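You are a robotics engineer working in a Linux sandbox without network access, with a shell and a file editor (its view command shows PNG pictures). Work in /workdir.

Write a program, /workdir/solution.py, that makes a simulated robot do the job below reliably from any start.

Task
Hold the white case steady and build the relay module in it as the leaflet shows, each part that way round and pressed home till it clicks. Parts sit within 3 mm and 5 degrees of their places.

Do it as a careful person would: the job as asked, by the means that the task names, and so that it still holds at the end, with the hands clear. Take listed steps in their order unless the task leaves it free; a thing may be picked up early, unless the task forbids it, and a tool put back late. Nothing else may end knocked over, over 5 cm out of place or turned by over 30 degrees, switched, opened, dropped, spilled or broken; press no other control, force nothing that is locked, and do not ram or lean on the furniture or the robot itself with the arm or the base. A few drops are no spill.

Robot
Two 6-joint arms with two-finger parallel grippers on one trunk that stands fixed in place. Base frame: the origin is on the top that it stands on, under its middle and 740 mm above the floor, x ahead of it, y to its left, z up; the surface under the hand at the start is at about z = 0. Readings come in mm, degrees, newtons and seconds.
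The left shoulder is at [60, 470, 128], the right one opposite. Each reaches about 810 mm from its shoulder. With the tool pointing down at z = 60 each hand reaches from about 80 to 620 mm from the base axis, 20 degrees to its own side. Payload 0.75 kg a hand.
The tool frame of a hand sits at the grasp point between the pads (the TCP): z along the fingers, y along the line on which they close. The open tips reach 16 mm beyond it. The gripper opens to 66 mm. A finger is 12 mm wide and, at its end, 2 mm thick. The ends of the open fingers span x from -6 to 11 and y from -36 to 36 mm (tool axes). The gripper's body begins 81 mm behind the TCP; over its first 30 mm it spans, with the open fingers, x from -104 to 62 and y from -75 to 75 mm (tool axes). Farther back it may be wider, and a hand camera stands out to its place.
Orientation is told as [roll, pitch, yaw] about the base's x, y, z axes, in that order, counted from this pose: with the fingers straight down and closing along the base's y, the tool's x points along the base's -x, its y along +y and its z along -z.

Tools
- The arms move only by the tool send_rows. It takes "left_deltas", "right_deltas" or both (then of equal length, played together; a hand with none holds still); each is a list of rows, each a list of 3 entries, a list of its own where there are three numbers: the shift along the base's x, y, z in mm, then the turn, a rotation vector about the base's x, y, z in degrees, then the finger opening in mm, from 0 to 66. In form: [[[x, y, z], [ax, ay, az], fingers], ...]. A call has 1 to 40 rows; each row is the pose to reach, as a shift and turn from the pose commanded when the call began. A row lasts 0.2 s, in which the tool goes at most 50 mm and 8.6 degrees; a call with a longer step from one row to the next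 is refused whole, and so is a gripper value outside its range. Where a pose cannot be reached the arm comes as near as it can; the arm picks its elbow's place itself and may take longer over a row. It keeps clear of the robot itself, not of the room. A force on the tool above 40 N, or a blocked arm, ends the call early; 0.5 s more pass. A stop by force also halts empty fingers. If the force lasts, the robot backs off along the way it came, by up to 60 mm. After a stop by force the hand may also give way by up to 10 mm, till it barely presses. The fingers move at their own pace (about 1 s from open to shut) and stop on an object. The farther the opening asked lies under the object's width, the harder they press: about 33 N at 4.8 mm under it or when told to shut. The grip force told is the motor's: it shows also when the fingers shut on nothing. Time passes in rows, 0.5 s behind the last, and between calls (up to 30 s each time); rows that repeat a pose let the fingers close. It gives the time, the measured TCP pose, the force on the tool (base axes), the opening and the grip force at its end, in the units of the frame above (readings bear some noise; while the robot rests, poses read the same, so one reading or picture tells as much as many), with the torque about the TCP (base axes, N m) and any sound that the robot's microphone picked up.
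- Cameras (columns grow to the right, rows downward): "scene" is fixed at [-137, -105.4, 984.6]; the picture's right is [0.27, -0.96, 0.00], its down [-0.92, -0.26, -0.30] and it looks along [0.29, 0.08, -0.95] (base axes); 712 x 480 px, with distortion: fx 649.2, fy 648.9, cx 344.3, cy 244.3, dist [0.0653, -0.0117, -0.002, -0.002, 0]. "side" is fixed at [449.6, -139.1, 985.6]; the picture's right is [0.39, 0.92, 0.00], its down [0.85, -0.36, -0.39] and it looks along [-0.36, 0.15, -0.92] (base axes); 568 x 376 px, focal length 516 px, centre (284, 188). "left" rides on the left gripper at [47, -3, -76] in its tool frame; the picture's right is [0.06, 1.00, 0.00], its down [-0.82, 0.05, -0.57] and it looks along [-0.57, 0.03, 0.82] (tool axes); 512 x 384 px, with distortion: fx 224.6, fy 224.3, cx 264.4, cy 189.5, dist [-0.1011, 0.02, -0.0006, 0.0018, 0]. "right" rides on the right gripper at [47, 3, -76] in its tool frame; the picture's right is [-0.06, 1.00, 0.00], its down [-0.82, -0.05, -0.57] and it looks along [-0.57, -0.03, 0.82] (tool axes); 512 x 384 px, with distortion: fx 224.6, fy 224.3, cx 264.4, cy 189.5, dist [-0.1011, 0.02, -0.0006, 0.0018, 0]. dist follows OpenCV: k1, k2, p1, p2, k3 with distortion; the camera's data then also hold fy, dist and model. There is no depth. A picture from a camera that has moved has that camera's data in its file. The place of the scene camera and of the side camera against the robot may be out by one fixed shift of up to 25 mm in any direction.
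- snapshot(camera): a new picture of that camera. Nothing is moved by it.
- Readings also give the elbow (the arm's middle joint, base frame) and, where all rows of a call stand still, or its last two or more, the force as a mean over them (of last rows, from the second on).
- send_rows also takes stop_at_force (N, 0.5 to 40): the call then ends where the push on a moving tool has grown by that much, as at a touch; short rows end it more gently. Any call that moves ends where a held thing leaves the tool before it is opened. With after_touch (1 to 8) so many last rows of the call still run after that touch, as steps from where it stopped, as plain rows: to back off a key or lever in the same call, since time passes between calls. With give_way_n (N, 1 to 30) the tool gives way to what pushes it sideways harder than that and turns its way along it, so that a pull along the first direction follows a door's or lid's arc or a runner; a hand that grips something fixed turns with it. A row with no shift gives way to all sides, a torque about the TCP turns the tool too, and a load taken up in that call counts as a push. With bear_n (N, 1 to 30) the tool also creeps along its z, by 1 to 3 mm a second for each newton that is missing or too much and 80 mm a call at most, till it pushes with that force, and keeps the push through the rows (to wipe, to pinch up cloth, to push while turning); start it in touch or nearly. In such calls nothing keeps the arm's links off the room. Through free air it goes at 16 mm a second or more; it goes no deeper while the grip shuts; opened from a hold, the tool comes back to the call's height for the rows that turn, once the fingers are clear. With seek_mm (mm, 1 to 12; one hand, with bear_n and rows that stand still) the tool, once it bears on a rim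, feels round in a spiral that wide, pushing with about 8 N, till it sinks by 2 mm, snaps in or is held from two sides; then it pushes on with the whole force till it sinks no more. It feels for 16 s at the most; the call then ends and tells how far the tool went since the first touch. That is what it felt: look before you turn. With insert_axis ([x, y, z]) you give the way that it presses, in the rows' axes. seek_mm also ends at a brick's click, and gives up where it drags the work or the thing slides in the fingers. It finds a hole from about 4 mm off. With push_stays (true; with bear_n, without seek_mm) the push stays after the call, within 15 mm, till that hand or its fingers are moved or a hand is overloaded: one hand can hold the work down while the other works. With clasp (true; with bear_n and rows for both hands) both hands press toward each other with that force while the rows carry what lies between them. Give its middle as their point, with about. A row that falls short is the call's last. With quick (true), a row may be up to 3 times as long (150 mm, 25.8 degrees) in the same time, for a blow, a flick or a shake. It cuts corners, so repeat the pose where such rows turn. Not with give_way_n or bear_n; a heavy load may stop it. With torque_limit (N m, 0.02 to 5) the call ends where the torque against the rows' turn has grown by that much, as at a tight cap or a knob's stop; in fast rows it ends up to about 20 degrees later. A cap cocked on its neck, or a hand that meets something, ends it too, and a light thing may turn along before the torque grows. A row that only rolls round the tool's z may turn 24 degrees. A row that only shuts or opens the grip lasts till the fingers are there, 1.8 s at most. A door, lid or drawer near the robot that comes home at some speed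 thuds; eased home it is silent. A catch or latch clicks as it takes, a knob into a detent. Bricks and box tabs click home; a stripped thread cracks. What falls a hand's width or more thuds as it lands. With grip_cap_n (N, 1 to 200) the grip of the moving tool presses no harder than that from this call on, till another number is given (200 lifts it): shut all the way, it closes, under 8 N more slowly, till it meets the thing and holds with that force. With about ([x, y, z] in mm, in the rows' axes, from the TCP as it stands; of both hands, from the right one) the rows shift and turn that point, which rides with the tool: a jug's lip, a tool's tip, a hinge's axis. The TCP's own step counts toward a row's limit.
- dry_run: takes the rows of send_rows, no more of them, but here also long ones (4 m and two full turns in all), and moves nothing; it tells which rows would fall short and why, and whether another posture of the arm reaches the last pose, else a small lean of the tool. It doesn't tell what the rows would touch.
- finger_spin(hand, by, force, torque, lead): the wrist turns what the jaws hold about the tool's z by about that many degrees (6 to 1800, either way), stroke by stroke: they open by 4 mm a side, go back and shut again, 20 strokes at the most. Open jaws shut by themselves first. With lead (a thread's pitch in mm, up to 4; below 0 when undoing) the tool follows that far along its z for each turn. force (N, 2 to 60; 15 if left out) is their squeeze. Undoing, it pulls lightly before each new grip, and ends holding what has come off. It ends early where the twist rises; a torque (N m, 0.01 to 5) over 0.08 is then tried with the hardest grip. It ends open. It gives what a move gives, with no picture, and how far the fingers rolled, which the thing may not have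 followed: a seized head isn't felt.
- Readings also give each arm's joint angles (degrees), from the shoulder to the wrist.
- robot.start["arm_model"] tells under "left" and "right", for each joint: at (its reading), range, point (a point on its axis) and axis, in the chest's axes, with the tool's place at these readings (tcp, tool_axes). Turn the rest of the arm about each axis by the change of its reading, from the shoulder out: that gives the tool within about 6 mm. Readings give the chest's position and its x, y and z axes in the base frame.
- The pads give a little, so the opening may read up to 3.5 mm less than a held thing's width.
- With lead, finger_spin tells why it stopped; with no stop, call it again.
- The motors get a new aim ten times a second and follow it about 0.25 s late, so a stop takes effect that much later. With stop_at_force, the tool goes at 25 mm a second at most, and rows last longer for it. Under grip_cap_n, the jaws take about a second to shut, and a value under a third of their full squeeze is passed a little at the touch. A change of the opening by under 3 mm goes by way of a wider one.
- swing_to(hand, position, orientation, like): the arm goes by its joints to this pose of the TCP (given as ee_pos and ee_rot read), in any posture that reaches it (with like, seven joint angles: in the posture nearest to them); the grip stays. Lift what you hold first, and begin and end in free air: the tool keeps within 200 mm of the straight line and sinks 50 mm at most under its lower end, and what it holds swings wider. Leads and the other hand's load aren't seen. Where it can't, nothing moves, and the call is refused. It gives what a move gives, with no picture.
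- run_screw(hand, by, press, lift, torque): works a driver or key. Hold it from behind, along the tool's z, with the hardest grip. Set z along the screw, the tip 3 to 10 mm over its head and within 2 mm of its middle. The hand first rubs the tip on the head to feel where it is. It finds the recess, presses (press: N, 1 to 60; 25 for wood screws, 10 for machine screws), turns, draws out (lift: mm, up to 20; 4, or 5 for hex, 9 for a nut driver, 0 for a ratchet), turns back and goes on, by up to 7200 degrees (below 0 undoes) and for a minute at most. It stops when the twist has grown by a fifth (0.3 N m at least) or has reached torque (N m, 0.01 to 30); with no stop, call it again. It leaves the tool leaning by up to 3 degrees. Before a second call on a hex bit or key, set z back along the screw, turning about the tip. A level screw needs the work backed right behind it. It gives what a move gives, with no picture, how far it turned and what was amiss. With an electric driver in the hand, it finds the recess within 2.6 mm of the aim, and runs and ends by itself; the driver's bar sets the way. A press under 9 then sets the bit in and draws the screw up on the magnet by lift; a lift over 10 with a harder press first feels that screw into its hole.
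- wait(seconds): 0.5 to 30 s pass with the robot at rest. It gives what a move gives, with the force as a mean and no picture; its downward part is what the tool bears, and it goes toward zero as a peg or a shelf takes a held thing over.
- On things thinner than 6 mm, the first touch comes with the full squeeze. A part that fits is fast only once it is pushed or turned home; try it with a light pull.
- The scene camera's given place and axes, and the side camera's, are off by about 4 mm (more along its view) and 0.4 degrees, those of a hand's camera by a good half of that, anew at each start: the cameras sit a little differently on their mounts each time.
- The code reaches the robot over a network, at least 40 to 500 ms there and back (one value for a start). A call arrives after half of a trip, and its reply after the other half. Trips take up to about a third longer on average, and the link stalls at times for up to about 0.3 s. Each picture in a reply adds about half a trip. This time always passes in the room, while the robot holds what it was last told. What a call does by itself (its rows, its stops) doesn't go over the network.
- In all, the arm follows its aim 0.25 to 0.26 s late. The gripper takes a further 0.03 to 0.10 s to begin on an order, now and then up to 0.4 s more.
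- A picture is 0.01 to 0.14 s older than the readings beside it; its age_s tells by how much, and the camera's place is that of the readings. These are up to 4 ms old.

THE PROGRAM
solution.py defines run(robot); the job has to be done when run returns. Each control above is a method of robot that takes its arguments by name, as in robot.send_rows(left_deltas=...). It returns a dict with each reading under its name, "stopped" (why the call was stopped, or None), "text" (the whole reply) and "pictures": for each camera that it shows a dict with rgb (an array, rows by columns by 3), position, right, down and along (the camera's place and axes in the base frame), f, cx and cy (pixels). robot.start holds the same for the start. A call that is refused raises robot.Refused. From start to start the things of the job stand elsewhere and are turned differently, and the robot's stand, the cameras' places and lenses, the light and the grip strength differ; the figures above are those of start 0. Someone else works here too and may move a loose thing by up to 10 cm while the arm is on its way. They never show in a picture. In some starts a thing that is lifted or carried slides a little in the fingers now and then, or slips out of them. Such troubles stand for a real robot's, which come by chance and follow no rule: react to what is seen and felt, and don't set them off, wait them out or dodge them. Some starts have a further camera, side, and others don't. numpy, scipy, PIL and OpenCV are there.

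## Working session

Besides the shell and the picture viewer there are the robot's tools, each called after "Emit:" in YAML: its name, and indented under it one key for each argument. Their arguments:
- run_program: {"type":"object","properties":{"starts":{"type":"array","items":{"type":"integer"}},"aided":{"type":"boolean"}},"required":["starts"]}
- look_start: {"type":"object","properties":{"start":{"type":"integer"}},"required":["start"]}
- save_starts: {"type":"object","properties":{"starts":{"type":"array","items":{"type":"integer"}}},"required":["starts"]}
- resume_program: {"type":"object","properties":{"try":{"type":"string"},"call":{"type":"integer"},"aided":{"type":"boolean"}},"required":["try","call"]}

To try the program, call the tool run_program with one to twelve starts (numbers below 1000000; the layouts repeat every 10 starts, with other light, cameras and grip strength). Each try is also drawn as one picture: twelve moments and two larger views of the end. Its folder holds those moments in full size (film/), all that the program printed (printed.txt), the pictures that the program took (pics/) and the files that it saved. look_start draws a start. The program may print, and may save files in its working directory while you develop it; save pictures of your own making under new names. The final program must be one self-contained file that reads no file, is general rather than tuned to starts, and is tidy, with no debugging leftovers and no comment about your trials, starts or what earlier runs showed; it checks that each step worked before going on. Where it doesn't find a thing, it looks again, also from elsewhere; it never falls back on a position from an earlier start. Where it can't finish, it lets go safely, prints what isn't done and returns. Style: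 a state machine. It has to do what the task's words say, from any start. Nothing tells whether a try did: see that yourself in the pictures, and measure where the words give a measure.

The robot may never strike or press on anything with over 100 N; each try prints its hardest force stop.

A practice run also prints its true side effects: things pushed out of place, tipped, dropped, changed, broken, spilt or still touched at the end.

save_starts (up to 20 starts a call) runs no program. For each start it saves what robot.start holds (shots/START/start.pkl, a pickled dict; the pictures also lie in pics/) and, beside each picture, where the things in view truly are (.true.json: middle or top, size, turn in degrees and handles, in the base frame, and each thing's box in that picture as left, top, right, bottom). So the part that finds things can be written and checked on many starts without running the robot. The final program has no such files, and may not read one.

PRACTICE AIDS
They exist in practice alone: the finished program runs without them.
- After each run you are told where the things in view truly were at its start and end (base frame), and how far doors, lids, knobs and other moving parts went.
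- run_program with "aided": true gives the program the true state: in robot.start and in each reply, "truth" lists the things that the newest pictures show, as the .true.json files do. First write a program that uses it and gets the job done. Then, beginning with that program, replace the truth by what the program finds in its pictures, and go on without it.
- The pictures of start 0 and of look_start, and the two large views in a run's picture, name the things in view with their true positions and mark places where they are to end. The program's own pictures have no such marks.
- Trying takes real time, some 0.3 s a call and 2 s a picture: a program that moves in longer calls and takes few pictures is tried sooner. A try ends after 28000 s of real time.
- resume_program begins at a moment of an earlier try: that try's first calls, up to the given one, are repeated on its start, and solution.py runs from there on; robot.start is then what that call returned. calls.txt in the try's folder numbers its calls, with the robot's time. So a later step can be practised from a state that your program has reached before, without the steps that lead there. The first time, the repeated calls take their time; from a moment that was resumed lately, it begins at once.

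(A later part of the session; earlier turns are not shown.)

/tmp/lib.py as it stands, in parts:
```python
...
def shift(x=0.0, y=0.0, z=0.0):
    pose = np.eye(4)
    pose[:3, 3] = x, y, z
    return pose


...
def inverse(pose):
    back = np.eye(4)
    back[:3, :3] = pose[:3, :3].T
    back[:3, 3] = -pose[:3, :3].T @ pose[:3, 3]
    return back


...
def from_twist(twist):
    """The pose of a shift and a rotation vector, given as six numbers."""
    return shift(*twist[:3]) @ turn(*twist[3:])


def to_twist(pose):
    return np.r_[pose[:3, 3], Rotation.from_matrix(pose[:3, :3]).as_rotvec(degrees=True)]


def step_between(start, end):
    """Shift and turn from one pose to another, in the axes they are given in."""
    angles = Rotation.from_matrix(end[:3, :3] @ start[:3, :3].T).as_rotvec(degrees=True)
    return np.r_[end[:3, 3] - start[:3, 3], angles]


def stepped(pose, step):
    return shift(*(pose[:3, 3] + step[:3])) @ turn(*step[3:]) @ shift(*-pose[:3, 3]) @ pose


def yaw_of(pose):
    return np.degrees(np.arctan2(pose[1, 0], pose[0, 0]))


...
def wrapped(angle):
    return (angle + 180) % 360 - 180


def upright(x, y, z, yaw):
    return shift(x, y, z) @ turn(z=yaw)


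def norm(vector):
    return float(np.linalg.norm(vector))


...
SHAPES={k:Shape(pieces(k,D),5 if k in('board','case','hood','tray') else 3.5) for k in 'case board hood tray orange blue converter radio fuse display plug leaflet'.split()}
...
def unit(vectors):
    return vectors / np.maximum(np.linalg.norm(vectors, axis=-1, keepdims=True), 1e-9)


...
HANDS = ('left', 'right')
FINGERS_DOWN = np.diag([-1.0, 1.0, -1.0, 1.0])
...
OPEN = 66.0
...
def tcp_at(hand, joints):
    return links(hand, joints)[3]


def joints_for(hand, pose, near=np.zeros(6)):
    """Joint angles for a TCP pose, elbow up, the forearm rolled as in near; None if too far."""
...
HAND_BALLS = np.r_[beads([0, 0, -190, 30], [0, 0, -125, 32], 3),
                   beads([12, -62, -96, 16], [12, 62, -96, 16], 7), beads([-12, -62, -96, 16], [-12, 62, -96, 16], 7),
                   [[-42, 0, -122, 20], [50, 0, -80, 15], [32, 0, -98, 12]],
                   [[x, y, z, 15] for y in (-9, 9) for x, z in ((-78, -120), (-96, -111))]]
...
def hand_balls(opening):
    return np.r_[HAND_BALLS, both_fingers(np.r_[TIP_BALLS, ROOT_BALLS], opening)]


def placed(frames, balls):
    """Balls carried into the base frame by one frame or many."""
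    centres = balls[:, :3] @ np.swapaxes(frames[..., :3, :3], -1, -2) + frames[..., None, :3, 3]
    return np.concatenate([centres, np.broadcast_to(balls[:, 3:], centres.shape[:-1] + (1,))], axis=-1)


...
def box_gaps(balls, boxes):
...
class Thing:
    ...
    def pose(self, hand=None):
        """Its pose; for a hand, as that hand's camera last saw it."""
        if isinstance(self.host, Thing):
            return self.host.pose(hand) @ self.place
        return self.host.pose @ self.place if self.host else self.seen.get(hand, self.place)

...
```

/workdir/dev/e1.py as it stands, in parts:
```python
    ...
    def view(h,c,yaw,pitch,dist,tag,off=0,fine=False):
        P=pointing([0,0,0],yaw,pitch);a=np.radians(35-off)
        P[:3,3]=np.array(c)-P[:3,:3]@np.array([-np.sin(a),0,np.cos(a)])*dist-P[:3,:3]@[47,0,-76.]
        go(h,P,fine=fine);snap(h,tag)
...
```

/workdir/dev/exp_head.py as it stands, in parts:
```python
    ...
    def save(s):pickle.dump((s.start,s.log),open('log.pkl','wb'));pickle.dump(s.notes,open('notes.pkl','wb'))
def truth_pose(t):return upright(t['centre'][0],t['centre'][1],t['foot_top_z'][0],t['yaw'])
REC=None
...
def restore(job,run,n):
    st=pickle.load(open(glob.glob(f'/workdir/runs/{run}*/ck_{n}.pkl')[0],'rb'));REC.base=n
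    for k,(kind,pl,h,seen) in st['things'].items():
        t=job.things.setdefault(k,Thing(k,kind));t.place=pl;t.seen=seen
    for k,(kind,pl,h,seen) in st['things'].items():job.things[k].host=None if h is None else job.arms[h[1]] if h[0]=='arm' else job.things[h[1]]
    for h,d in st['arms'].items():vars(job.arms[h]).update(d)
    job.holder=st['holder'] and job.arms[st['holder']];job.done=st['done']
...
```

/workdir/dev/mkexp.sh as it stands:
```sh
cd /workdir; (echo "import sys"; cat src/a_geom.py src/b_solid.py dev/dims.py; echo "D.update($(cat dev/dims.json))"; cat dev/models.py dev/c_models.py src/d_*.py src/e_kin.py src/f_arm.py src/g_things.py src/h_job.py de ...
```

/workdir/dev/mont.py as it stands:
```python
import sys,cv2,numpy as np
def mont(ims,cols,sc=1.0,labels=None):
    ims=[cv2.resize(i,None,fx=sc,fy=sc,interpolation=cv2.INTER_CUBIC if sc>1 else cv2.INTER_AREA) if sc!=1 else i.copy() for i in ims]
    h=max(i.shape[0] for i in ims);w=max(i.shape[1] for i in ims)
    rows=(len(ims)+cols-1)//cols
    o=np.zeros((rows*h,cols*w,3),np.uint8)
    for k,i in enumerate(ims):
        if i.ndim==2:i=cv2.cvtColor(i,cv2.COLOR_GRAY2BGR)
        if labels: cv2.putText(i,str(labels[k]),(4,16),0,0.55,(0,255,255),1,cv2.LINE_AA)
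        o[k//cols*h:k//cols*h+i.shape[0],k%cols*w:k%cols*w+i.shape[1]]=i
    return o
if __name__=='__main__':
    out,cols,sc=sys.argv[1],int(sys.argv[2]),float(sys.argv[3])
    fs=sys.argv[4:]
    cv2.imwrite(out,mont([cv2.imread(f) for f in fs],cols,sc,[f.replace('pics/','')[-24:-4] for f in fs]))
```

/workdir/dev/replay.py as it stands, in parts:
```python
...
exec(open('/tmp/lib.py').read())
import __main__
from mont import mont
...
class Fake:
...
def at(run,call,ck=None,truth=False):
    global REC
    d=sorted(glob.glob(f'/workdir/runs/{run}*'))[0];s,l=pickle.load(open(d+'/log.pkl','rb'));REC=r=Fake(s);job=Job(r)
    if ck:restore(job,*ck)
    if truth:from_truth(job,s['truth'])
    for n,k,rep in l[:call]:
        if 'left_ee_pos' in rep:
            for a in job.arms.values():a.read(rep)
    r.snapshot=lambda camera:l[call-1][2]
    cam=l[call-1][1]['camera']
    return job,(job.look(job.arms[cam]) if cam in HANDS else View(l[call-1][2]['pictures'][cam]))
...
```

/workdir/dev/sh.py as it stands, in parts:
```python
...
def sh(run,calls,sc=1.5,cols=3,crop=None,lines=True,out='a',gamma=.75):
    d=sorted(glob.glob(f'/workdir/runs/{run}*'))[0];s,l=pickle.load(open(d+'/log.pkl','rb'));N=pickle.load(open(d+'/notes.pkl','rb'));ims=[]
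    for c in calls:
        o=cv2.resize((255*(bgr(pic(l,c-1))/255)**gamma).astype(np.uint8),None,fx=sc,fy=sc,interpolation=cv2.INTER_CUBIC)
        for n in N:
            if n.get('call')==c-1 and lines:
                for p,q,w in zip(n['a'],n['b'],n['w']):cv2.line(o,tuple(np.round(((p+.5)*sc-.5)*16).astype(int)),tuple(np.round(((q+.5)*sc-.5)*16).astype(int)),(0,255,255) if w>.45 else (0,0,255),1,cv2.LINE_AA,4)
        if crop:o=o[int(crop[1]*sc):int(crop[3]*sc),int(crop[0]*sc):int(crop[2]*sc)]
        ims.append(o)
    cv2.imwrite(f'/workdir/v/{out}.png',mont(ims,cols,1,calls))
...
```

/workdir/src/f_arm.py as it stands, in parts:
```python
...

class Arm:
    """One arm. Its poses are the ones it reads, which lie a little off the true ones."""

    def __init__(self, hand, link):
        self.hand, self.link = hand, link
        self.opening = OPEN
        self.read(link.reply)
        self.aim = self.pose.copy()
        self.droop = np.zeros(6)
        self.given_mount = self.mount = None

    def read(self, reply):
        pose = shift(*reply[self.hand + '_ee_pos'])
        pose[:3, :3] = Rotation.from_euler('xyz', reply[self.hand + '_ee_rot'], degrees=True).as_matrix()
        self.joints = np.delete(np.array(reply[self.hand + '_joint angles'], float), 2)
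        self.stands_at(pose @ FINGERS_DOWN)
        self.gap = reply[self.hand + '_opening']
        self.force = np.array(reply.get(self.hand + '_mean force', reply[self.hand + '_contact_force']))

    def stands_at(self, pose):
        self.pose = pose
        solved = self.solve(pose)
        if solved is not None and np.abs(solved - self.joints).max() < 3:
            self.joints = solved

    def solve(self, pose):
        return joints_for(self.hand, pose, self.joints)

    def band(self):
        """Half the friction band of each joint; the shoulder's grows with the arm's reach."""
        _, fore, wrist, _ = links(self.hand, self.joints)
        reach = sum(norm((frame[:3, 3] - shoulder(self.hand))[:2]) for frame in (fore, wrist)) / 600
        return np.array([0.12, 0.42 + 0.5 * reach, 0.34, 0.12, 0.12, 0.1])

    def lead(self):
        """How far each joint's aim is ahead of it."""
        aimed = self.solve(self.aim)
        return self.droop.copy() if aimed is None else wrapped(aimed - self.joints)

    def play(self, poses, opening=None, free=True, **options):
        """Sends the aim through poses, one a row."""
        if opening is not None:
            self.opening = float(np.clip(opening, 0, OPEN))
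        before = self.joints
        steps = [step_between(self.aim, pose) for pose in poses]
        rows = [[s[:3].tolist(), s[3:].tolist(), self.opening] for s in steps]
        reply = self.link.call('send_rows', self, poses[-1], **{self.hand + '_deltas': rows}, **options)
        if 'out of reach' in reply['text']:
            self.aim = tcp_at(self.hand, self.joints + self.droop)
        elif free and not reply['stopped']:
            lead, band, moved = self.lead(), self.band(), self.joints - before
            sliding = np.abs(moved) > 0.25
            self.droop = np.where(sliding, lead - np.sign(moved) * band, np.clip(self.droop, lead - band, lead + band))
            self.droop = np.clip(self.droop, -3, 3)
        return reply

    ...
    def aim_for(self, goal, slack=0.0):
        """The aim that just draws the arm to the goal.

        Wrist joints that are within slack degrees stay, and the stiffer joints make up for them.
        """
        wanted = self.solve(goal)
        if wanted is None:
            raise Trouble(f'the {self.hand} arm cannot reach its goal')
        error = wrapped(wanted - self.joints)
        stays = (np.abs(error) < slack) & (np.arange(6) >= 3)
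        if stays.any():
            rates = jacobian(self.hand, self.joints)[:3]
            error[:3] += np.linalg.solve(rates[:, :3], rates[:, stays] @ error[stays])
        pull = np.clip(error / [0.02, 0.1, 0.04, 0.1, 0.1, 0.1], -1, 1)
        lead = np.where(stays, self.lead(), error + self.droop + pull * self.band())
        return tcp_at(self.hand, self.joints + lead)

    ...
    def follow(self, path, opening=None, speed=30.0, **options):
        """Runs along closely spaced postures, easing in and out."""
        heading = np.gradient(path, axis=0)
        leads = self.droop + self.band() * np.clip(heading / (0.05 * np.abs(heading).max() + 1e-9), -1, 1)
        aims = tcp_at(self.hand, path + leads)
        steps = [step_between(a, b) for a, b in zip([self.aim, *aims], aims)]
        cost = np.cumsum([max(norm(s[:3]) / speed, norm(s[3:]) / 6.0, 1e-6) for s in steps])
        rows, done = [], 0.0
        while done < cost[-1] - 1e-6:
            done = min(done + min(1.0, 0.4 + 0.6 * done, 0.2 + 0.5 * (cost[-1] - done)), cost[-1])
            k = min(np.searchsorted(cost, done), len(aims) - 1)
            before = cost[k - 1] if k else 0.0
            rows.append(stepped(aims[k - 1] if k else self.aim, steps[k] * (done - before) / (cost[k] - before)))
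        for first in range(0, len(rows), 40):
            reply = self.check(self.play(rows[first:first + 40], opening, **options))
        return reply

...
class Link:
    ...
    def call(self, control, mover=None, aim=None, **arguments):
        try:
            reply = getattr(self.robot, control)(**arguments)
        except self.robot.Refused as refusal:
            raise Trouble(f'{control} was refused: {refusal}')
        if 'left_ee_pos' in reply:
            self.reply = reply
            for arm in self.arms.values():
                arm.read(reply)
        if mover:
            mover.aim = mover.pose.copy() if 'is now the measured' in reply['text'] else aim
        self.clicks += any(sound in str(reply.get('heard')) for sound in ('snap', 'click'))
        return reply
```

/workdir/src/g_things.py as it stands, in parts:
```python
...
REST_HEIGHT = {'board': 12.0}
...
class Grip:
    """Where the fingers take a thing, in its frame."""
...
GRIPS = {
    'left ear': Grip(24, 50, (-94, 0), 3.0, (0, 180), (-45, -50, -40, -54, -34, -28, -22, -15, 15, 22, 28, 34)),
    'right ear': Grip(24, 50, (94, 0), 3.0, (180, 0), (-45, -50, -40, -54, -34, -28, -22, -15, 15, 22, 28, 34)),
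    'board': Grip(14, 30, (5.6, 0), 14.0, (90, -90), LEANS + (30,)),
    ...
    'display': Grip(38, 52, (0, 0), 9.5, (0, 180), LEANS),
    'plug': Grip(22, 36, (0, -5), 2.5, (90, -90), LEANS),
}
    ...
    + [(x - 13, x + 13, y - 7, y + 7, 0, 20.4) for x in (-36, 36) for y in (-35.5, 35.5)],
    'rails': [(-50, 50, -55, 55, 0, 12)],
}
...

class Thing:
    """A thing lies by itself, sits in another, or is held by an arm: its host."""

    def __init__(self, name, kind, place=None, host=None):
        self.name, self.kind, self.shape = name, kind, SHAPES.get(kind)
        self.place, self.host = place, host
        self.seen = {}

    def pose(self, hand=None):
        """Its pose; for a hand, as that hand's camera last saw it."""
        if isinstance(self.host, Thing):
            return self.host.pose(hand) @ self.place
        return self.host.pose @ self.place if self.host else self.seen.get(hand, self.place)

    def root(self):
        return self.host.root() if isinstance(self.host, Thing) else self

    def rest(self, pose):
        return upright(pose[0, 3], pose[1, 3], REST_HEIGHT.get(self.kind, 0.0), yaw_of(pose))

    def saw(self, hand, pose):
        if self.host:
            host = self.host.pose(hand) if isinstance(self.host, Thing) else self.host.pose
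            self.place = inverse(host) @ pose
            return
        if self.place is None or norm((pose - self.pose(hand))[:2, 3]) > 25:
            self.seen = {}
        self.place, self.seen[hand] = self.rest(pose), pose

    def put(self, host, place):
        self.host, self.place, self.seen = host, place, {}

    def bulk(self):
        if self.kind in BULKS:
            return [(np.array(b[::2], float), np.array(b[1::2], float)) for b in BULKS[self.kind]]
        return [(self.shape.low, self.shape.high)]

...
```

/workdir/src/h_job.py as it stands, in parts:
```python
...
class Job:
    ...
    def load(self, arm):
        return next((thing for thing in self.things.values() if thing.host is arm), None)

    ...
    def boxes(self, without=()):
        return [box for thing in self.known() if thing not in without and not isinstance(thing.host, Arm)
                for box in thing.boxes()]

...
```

View /workdir/v/a.png

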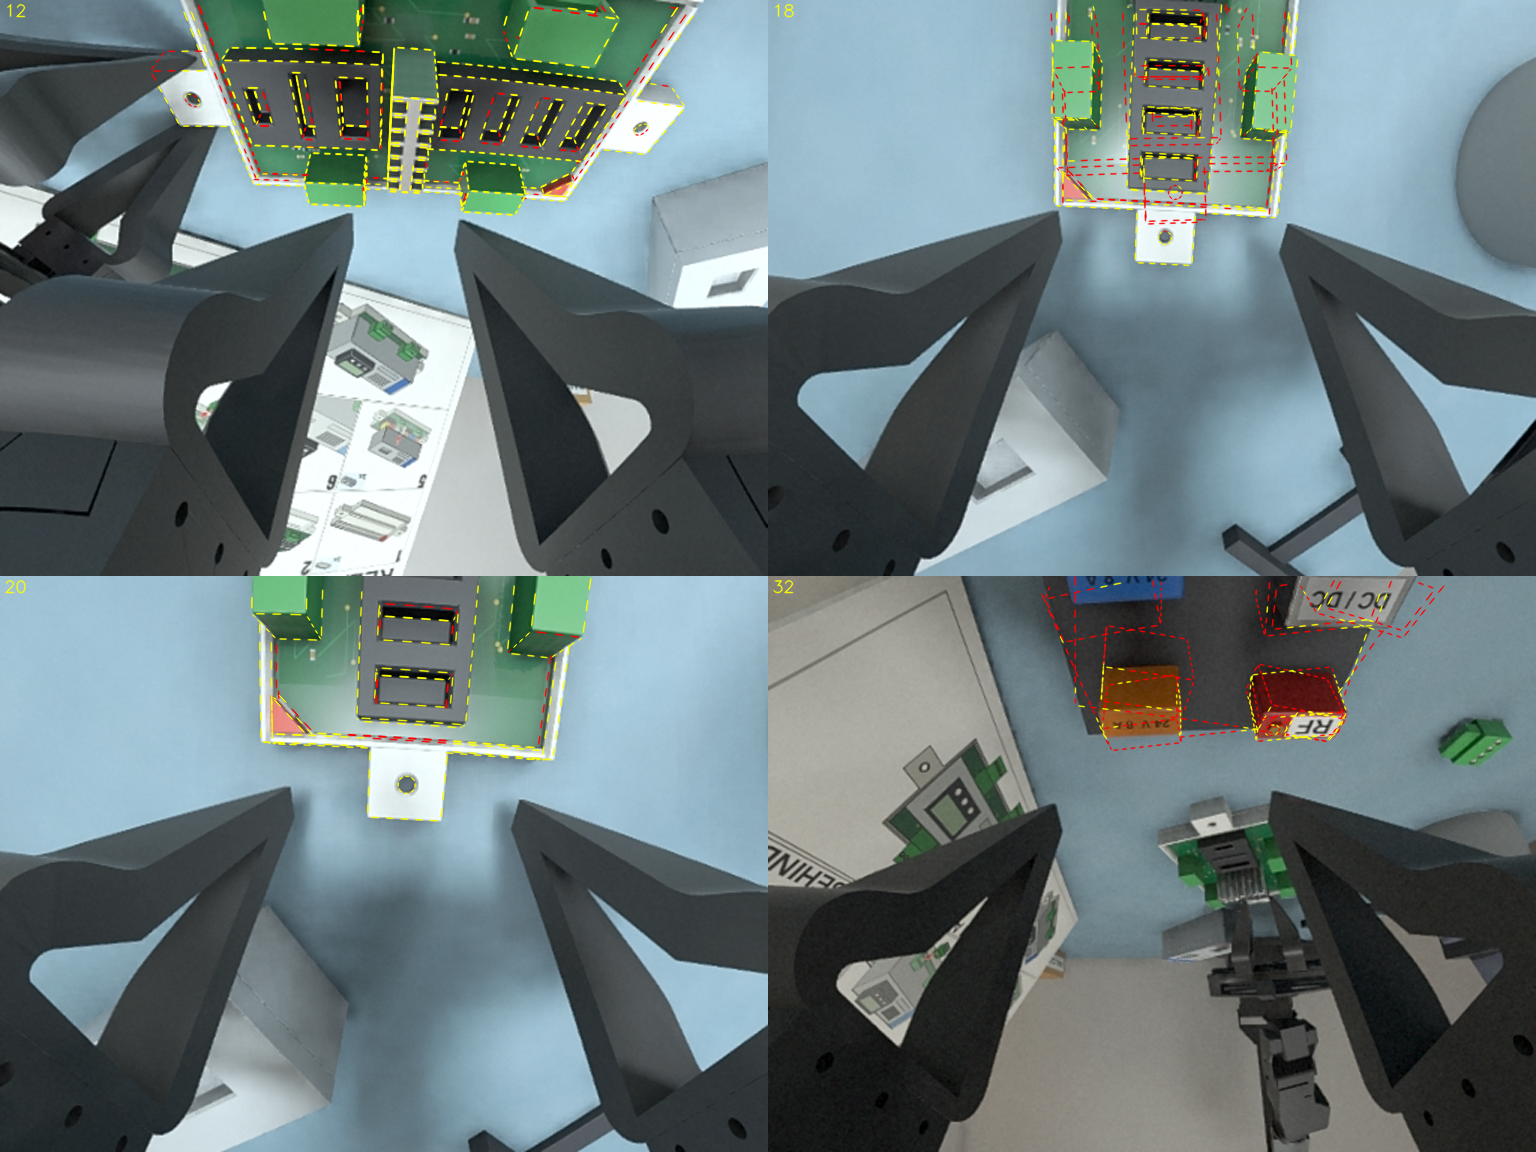

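View /workdir/runs/017_start16/film.png

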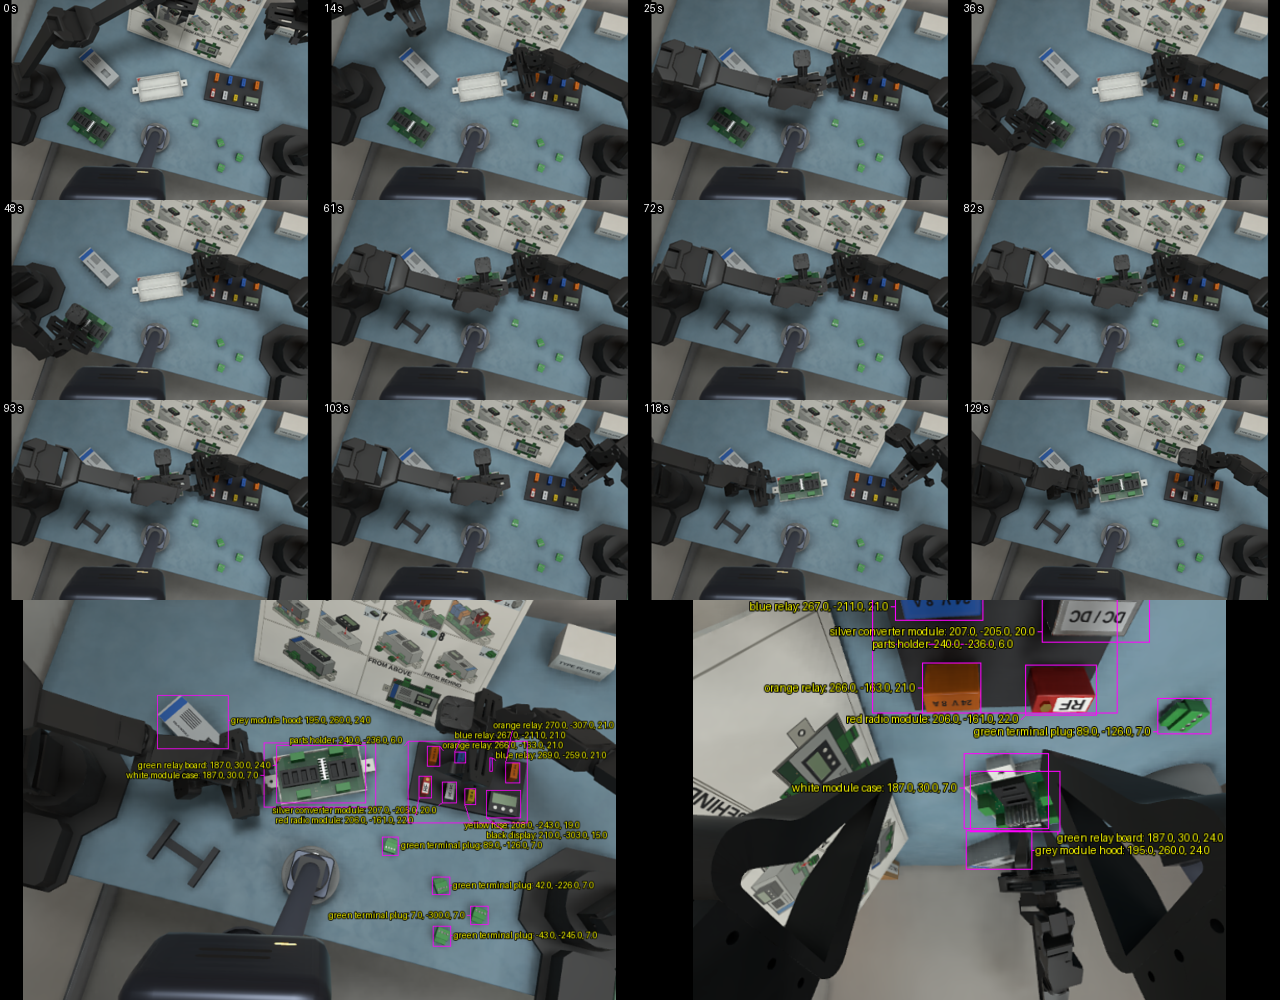

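```bash
cd /workdir/dev; cat > t.py <<'EOF'
exec(open('replay.py').read())
s,l=pickle.load(open(glob.glob('/workdir/runs/017*')[0]+'/log.pkl','rb'));REC=r=Fake(s);job=Job(r);restore(job,'017',91);a=job.arms['left']
hood=job.things['hood'];print(job.case.pose()[:3,3],job.case.pose('left')[:3,3])
T=upright(187,30,0,-66)@inverse(job.case.pose('left'))@a.pose
print(to_twist(inverse(job.case.pose('left'))@a.pose),T[:3,3],a.pose[:3,3])
B=placed(T,HAND_BALLS);g=box_gaps(B,hood.boxes());print(np.c_[HAND_BALLS,B[:,:3],g][np.argsort(g)[:4]])
B=placed(a.pose,HAND_BALLS);g=box_gaps(B,hood.boxes());print(np.c_[HAND_BALLS,B[:,:3],g][np.argsort(g)[:2]])
for i,(n,k,rep) in enumerate(l):
    if n=='snapshot':print(i+1,[(t['centre'],t['yaw']) for t in rep['truth'] if 'hood' in t['name']])
    elif i>11:print(i+1,list(k)[0][:4],rep['t'],rep['left_ee_pos'],rep['left_ee_rot'],rep['left_contact_force'])
EOF
python t.py; python -c "
import cv2
from mont import mont
a=[cv2.imread(f'/workdir/runs/017_start16/film/{n}.png') for n in('10_118s','11_129s')];print(a[0].shape)
cv2.imwrite('/workdir/v/a.png',mont([x[60:330,80:440] for x in a],2,2.2))"
```

```text
[177.94  17.15   0.  ] [177.94  17.15  13.2 ]
[-104.07   -3.97   16.7   176.6     2.21   32.66] [141.05 123.46  16.7 ] [131.1 111.3  21.4]
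[[-12.   -62.   -96.    16.   178.49 191.54 101.36  37.31]
 [-12.   -41.33 -96.    16.   159.81 182.7  101.59  38.07]
 [-12.   -20.67 -96.    16.   141.12 173.86 101.83  43.19]
 [ 12.   -62.   -96.    16.   188.16 171.32 109.94  46.82]]
[[-12.   -62.   -96.    16.   167.66 186.99  99.75  35.7 ]
 [-12.   -41.33 -96.    16.   149.06 178.04 100.72  39.37]]
8 [([196.0, 259.0, 24.0], -121.0)]
12 [([196.0, 259.0, 24.0], -121.0)]
13 righ 93.2 [175.0, 8.7, 90.9] [-4.0, -24.9, 25.1] [0.3, -4.3, -3.5]
14 righ 95.2 [174.8, 8.3, 91.8] [-4.1, -24.8, 25.2] [0.6, -4.1, -3.1]
15 righ 102.9 [175.0, 8.2, 93.8] [-4.4, -24.6, 25.3] [-0.2, -7.4, -2.2]
16 left 111.6 [136.2, 92.5, 130.9] [12.8, 16.1, 155.7] [0.3, -9.0, -0.3]
17 left 114.2 [137.6, 103.5, 75.7] [1.7, 24.6, 115.2] [-0.6, -0.6, 4.9]
18 [([196.0, 259.0, 24.0], -121.0)]
19 left 116.5 [134.7, 115.6, 42.7] [1.8, 23.2, 115.4] [0.1, -1.3, 3.8]
20 [([196.0, 259.0, 24.0], -121.0)]
21 left 118.0 [135.9, 116.5, 38.3] [1.6, 25.0, 115.6] [0.3, -0.1, 4.0]
22 left 119.0 [136.2, 114.6, 39.1] [1.5, 25.4, 115.2] [-0.9, 6.1, 2.1]
23 left 119.8 [137.2, 113.2, 40.3] [1.5, 25.6, 115.1] [-0.7, 3.5, -2.4]
24 left 120.5 [136.7, 113.0, 40.4] [1.8, 25.6, 115.5] [-0.6, -2.8, 1.6]
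25 left 121.3 [137.1, 114.4, 39.6] [1.8, 25.5, 116.0] [0.5, -3.0, 1.0]
26 left 122.9 [137.1, 115.5, 24.1] [1.1, 25.3, 114.8] [0.1, -1.7, 8.5]
27 left 123.7 [137.4, 114.4, 22.9] [0.9, 25.7, 114.5] [0.7, -1.1, 10.0]
28 left 124.5 [137.4, 114.3, 22.8] [0.9, 25.8, 114.6] [1.2, -2.4, 10.1]
29 left 125.3 [137.5, 113.2, 22.5] [1.5, 25.8, 115.4] [0.9, 4.2, 10.7]
30 left 126.5 [131.1, 111.3, 21.4] [3.0, 25.6, 117.0] [-5.1, 2.1, 10.3]
31 righ 129.3 [131.2, 111.3, 21.4] [3.0, 25.6, 117.0] [-5.2, 2.7, 10.9]
32 [([195.0, 260.0, 24.0], -122.0)]
(400, 640, 3)
```

```bash
cd /workdir/dev; cat > t.py <<'EOF'
exec(open('replay.py').read())
s,l=pickle.load(open(glob.glob('/workdir/runs/017*')[0]+'/log.pkl','rb'));REC=r=Fake(s);job=Job(r);restore(job,'017',91);a=job.arms['left']
hood=job.things['hood']
T=upright(187,30,0,-66)@inverse(job.case.pose('left'))@a.pose
H=hand_balls(50);B=placed(T,H);g=box_gaps(B,hood.boxes());print(np.c_[H,B[:,:3],g][np.argsort(g)[:4]])
EOF
python t.py
```

```text
[[ -8.   -47.   -55.    17.   172.42 168.32  64.67   4.34]
 [ -6.   -39.   -33.    12.   169.15 156.    44.93  13.7 ]
 [ 10.   -47.   -55.    18.   179.67 153.15  71.11  16.65]
 [  9.   -39.   -33.    12.   175.19 143.37  50.3   24.12]]
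```

View /workdir/v/a.png

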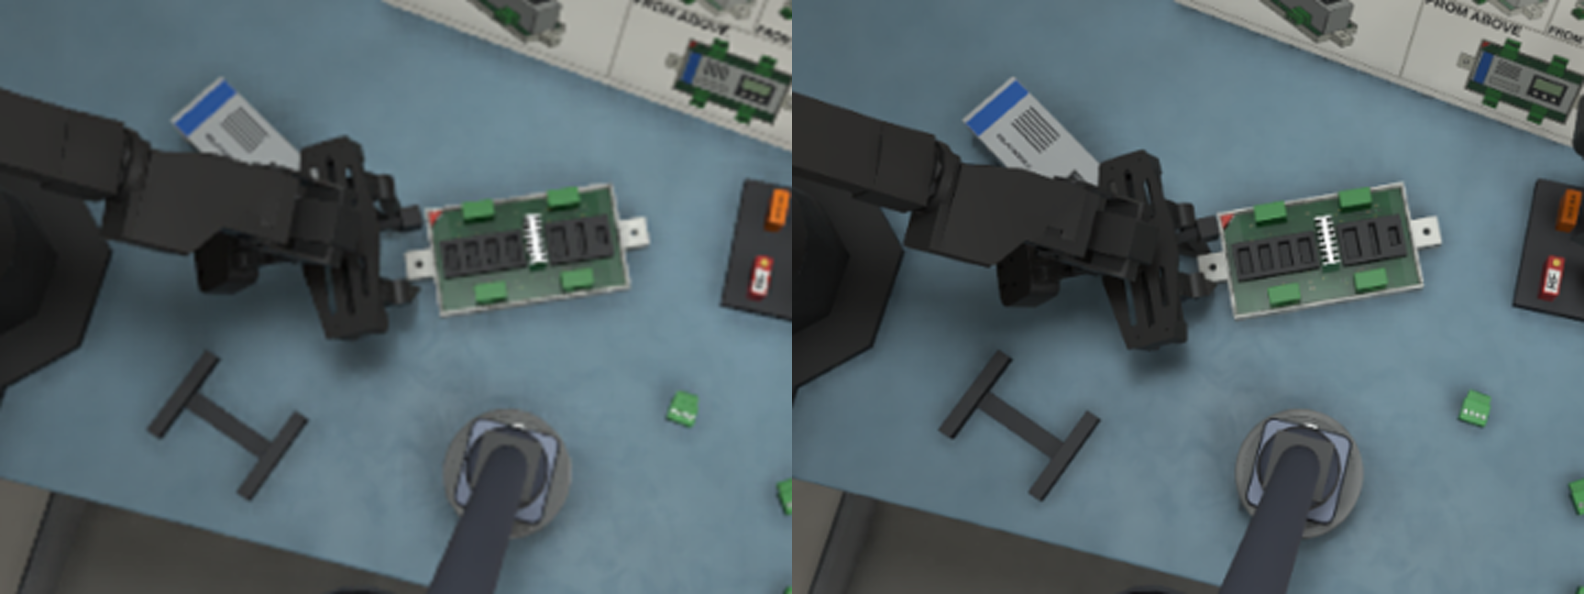

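```bash
cd /workdir/dev; cat > jerr.py <<'EOF'
exec(open('replay.py').read())
def sightings(run,minsup=.7):
    d=sorted(glob.glob(f'/workdir/runs/{run}*'))[0];s,l=pickle.load(open(d+'/log.pkl','rb'));N=pickle.load(open(d+'/notes.pkl','rb'))
    for n in N:
        if n['support']<minsup or n['name'] not in('case','board','hood','tray') or len(n['w'])<200:continue
        h=l[n['call']][1]['camera']
        if h not in HANDS:continue
        T=[t for t in l[n['call']][2]['truth'] if t['name'].split()[-1]==n['name'].replace('tray','holder')]
        if not T or T[0].get('tilt',0)>0 or T[0]['foot_top_z'][0]>13:continue
        tcp=n['cam']@inverse(n['mount']);true=truth_pose(T[0])@inverse(n['pose'])@inverse(n['mount'])
        if norm((true-tcp)[:3,3])>60:continue
        yield h,n['name'],n['call']+1,tcp,true,n['cam']@n['pose'],truth_pose(T[0])
if __name__=='__main__':
  for run in sys.argv[1:]:
    for h,name,c,tcp,true,seen,P in sightings(run):
        q=joints_for(h,tcp);print(run,c,h[0],name,'q',q.round(0),'dq',wrapped(joints_for(h,true,q)-q).round(1),'err',step_between(tcp,true).round(1))
EOF
python jerr.py 012 014 016 017 | sort -k3,3 -s | cut -c1-190
```

```text
014 2 l board q [107. -18. 134.   1.  58.  -4.] dq [-2.8 -0.8  1.  -0.1  3.5 -5.1] err [16.6 13.7 -2.7  3.4 -1.4 -2.3]
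014 4 l board q [110. -13. 136.  -0.  47.   2.] dq [-2.4 -0.7  1.  -0.2  3.5 -4.8] err [17.1 13.3 -3.7  3.4 -2.  -2.4]
014 9 l board q [110.  -9. 138.   1.  41.   2.] dq [-2.6 -0.5  1.  -0.1  3.5 -4.8] err [17.2 13.2 -3.6  3.5 -1.9 -2.3]
016 11 l case q [ 88.  29.  79. -30.  84. 115.] dq [-1.4 -0.5  0.9 -0.7  2.1 -3. ] err [12.6 14.   2.8  3.8 -0.2 -0.3]
016 13 l case q [ 87.  32.  78. -28.  78. 120.] dq [-1.3  0.4 -0.4 -0.7  3.3 -3.1] err [13.1 12.2  1.7  4.4 -0.5 -0.1]
016 15 l case q [ 87.  32.  81. -28.  76. 121.] dq [-1.3  0.2 -0.1 -0.8  3.  -3.1] err [13.2 12.6  1.8  4.3 -0.6 -0.3]
016 17 l board q [130.  -8. 129. -29.  73. 123.] dq [-1.6 -1.7  2.1 -1.3  2.4 -3.1] err [22.3  8.9  2.7  2.4 -3.5 -0.7]
016 19 l board q [131.  -1. 130. -30.  63. 130.] dq [-1.4 -1.5  2.4 -1.6  2.2 -2.7] err [23.   8.3  2.9  2.1 -3.7 -1. ]
016 25 l board q [131.   2. 133. -31.  58. 132.] dq [-1.7 -1.1  1.9 -1.3  2.5 -2.8] err [23.1  6.9  2.7  2.3 -3.8 -0.7]
016 73 l board q [ 86.  33.  83. -26.  71. 120.] dq [-1.3  0.3 -0.1 -0.8  3.1 -2.7] err [13.3 13.   1.   4.2 -0.7 -0.2]
017 8 l board q [ 86.  33.  83. -26.  72. 120.] dq [-1.4  0.4 -0.2 -0.8  3.1 -2.8] err [13.9 12.6  1.   4.2 -0.7 -0.3]
017 12 l case q [ 86.  29.  78. -25.  79. 116.] dq [-1.3  0.3 -0.1 -0.8  3.  -2.7] err [12.4 12.9  0.7  4.2 -0.5 -0.2]
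017 12 l board q [ 86.  29.  78. -25.  79. 116.] dq [-1.3  0.3 -0.1 -0.7  3.  -2.8] err [12.7 13.   0.5  4.2 -0.4 -0.2]
017 18 l case q [  81.   -2.  128.  -10.   31. -157.] dq [-2.1  0.5  0.2  0.4  2.1 -4.4] err [11.9 11.8 -7.2  3.4 -1.  -1.4]
017 20 l case q [  81.    0.  132.  -11.   25. -156.] dq [-2.7  1.  -1.7  3.1  5.3 -7.4] err [12.7 11.  -4.4  5.1  0.1 -1.5]
012 7 r case q [ 59.  13. 109.  30.  46. 107.] dq [ 0.6 -0.1 -0.3 -1.6 -0.5  0.5] err [ 0.5  1.4  1.1 -0.2 -1.5  0.8]
012 9 r case q [ 57.  17. 112.  38.  41.  99.] dq [ 0.4 -0.5  0.5 -0.9 -1.5 -0.3] err [ 0.9  0.1  0.3  0.3 -1.8  0.6]
016 3 r case q [ 59.  13. 109.  30.  46. 106.] dq [ 0.7 -0.2 -0.2 -1.5 -0.7  0.5] err [ 0.2  1.9  0.9 -0.  -1.5  0.7]
016 5 r case q [ 58.  17. 112.  37.  41. 100.] dq [ 0.4 -0.5  0.6 -0.6 -1.6 -0.6] err [ 0.8  0.3  0.2  0.5 -1.8  0.6]
```

```bash
cd /workdir
python - <<'EOF'
p='src/f_arm.py';s=open(p).read()
i=s.index("class Arm:");j=s.index("    def band(self)")
s=s[:i]+'''class Arm:
    """One arm. Its joints and pose are what it reads, put right by the joints' offsets; its aim is as sent."""

    def __init__(self, hand, link):
        self.hand, self.link = hand, link
        self.opening, self.offsets, self.droop = OPEN, np.zeros(6), np.zeros(6)
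        self.given_mount = self.mount = None
        self.read(link.reply)
        self.aim = self.read_pose

    @property
    def joints(self):
        return self.reading + self.offsets

    @property
    def pose(self):
        return tcp_at(self.hand, self.joints)

    def read(self, reply):
        pose = shift(*reply[self.hand + '_ee_pos'])
        pose[:3, :3] = Rotation.from_euler('xyz', reply[self.hand + '_ee_rot'], degrees=True).as_matrix()
        self.reading = np.delete(np.array(reply[self.hand + '_joint angles'], float), 2)
        self.stands_at(pose @ FINGERS_DOWN)
        self.gap = reply[self.hand + '_opening']
        self.force = np.array(reply.get(self.hand + '_mean force', reply[self.hand + '_contact_force']))

    def stands_at(self, pose):
        self.read_pose, solved = pose, self.solve(pose)
        if solved is not None and np.abs(solved - self.reading).max() < 3:
            self.reading = solved

    def solve(self, pose):
        return joints_for(self.hand, pose, self.reading)

'''+s[j:]
s=s.replace("wrapped(aimed - self.joints)","wrapped(aimed - self.reading)").replace("before = self.joints","before = self.reading").replace("self.aim = tcp_at(self.hand, self.joints + self.droop)","self.aim = tcp_at(self.hand, self.reading + self.droop)").replace("self.band(), self.joints - before","self.band(), self.reading - before").replace("return tcp_at(self.hand, self.joints + lead)","return tcp_at(self.hand, self.reading + lead)").replace("tcp_at(self.hand, path + leads)","tcp_at(self.hand, path - self.offsets + leads)").replace("mover.pose.copy() if","mover.read_pose if")
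open(p,'w').write(s)

p='src/g_things.py';s=open(p).read()
i=s.index("class Thing:");j=s.index("    def bulk(self)")
s=s[:i]+'''class Thing:
    """A thing lies by itself, sits in another, or is held by an arm: its host."""

    def __init__(self, name, kind, place=None, host=None):
        self.name, self.kind, self.shape = name, kind, SHAPES.get(kind)
        self.put(host, place)

    def put(self, host, place):
        self.host, self.place = host, place
        self.seen, self.site = {}, None

    def pose(self, arm=None):
        """Its pose; for an arm, as that arm's camera last saw it."""
        if isinstance(self.host, Thing):
            return self.host.pose(arm) @ self.place
        if self.host:
            return self.host.pose @ self.place
        return self.seen[arm].pose() if arm in self.seen else self.place

    def root(self):
        return self.host.root() if isinstance(self.host, Thing) else self

    def rest_height(self):
        return REST_HEIGHT.get(self.kind, 0.0)

'''+s[j:]
s=s.replace("Grip(24, 50, (-94, 0), 3.0","Grip(24, 44, (-94, 0), 5.0").replace("Grip(24, 50, (94, 0), 3.0","Grip(24, 44, (94, 0), 5.0").replace("(0, -5), 2.5,","(0, -5), 4.0,")
s=s.replace("'rails': [(-50, 50, -55, 55, 0, 12)]","'rails': [(-50, 50, -48, 48, 0, 12)]")
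open(p,'w').write(s)
EOF
cat > src/g_world.py <<'EOF'
# ----------------------------------------------------------------------------
# The chart: things stand upright on the table and stay put, so their sightings
# tell both where they are and how far the joints and the fixed cameras are off.
# ----------------------------------------------------------------------------

JOINT_DOUBT = [1.5, 1.0, 1.0, 1.5, 2.2, 2.5]
CAMERA_DOUBT = [4, 4, 4, 0.4, 0.4, 0.4]
SOURCES = ('left', 'right', 'scene', 'side')
DOUBTS = np.r_[JOINT_DOUBT, JOINT_DOUBT, CAMERA_DOUBT, CAMERA_DOUBT, 14, 14, 14]


class Sighting:
    """The pose of a thing in one view."""

    def __init__(self, view, in_camera):
        self.eye, self.in_camera = view.eye, in_camera

    def pose(self):
        return self.eye.pose() @ self.in_camera


class Eye:
    """Where a camera was when it took a picture, by the chart as it stands."""

    def __init__(self, chart, source, given, arm=None):
        self.chart, self.source, self.given, self.arm = chart, source, given, arm
        self.reading = arm.reading if arm else None
        first = 6 * SOURCES.index(source)
        self.unknowns = list(range(first, first + 6)) + ([] if arm else [24, 25, 26])

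    def pose(self, nudge=0.0):
        errors = self.chart.errors[self.unknowns] + nudge
        if self.arm:
            return tcp_at(self.source, self.reading + errors) @ self.arm.mount
        return shift(*errors[6:]) @ self.given @ from_twist(errors[:6])


@dataclass
class Site:
    """One stay of a thing on the table."""
    pose: np.ndarray
    size: float
    sightings: list


class Chart:
    def __init__(self, arms):
        self.arms, self.errors, self.sites = arms, np.zeros(len(DOUBTS)), []

    def add(self, thing, sighting, moved):
        """Takes in a sighting, instead of an older one from much the same posture."""
        if moved or thing.site is None:
            pose = sighting.pose()
            thing.put(None, upright(*pose[:2, 3], thing.rest_height(), yaw_of(pose)))
            thing.site = Site(thing.place, norm(thing.shape.high - thing.shape.low), [])
            self.sites.append(thing.site)
        eye = sighting.eye
        thing.site.sightings = [sighting] + [
            old for old in thing.site.sightings
            if old.eye.source != eye.source or (eye.arm and np.abs(old.eye.reading - eye.reading).max() > 15)]
        for _ in range(2):
            self.improve()

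    def equations(self, site, sighting):
        """A sighting's misfit, and its change with the errors and with the site, all in units of doubt."""
        eye, seen = sighting.eye, sighting.pose()
        ray = seen[:3, 3] - eye.pose()[:3, 3]
        smallness = norm(ray) / site.size
        along = np.outer(unit(ray), unit(ray))
        weight = np.diag([0, 0, 0, 1 / (0.8 + smallness), 1 / (0.8 + smallness), 1 / (0.8 + 0.2 * smallness)])
        weight[:3, :3] = (np.eye(3) - along) / 2.5 + along / (2.5 + 0.005 * smallness * norm(ray))
        by_errors = np.stack([step_between(seen, eye.pose(0.1 * nudge) @ sighting.in_camera) / 0.1
                              for nudge in np.eye(len(eye.unknowns))], axis=1)
        misfit = weight @ step_between(site.pose, seen)
        trust = 1 / max(1.0, norm(misfit) / 4)
        return trust * misfit, trust * weight @ by_errors, -trust * weight[:, [0, 1, 5]]

    def improve(self):
        count = len(DOUBTS) + 3 * len(self.sites)
        rows, sides = [np.eye(len(DOUBTS), count) / DOUBTS[:, None]], [-self.errors / DOUBTS]
        for k, site in enumerate(self.sites):
            for sighting in site.sightings:
                misfit, by_errors, by_site = self.equations(site, sighting)
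                rows.append(np.zeros((6, count)))
                rows[-1][:, sighting.eye.unknowns] = by_errors
                rows[-1][:, len(DOUBTS) + 3 * k:len(DOUBTS) + 3 * k + 3] = by_site
                sides.append(-misfit)
        change = np.linalg.lstsq(np.concatenate(rows), np.concatenate(sides), rcond=None)[0]
        self.errors += change[:len(DOUBTS)]
        for site, (x, y, yaw) in zip(self.sites, change[len(DOUBTS):].reshape(-1, 3)):
            site.pose[:] = stepped(site.pose, np.array([x, y, 0, 0, 0, yaw]))
        for k, hand in enumerate(HANDS):
            self.arms[hand].offsets = self.errors[6 * k:6 * k + 6].copy()
EOF
```

```text
(no output)
```

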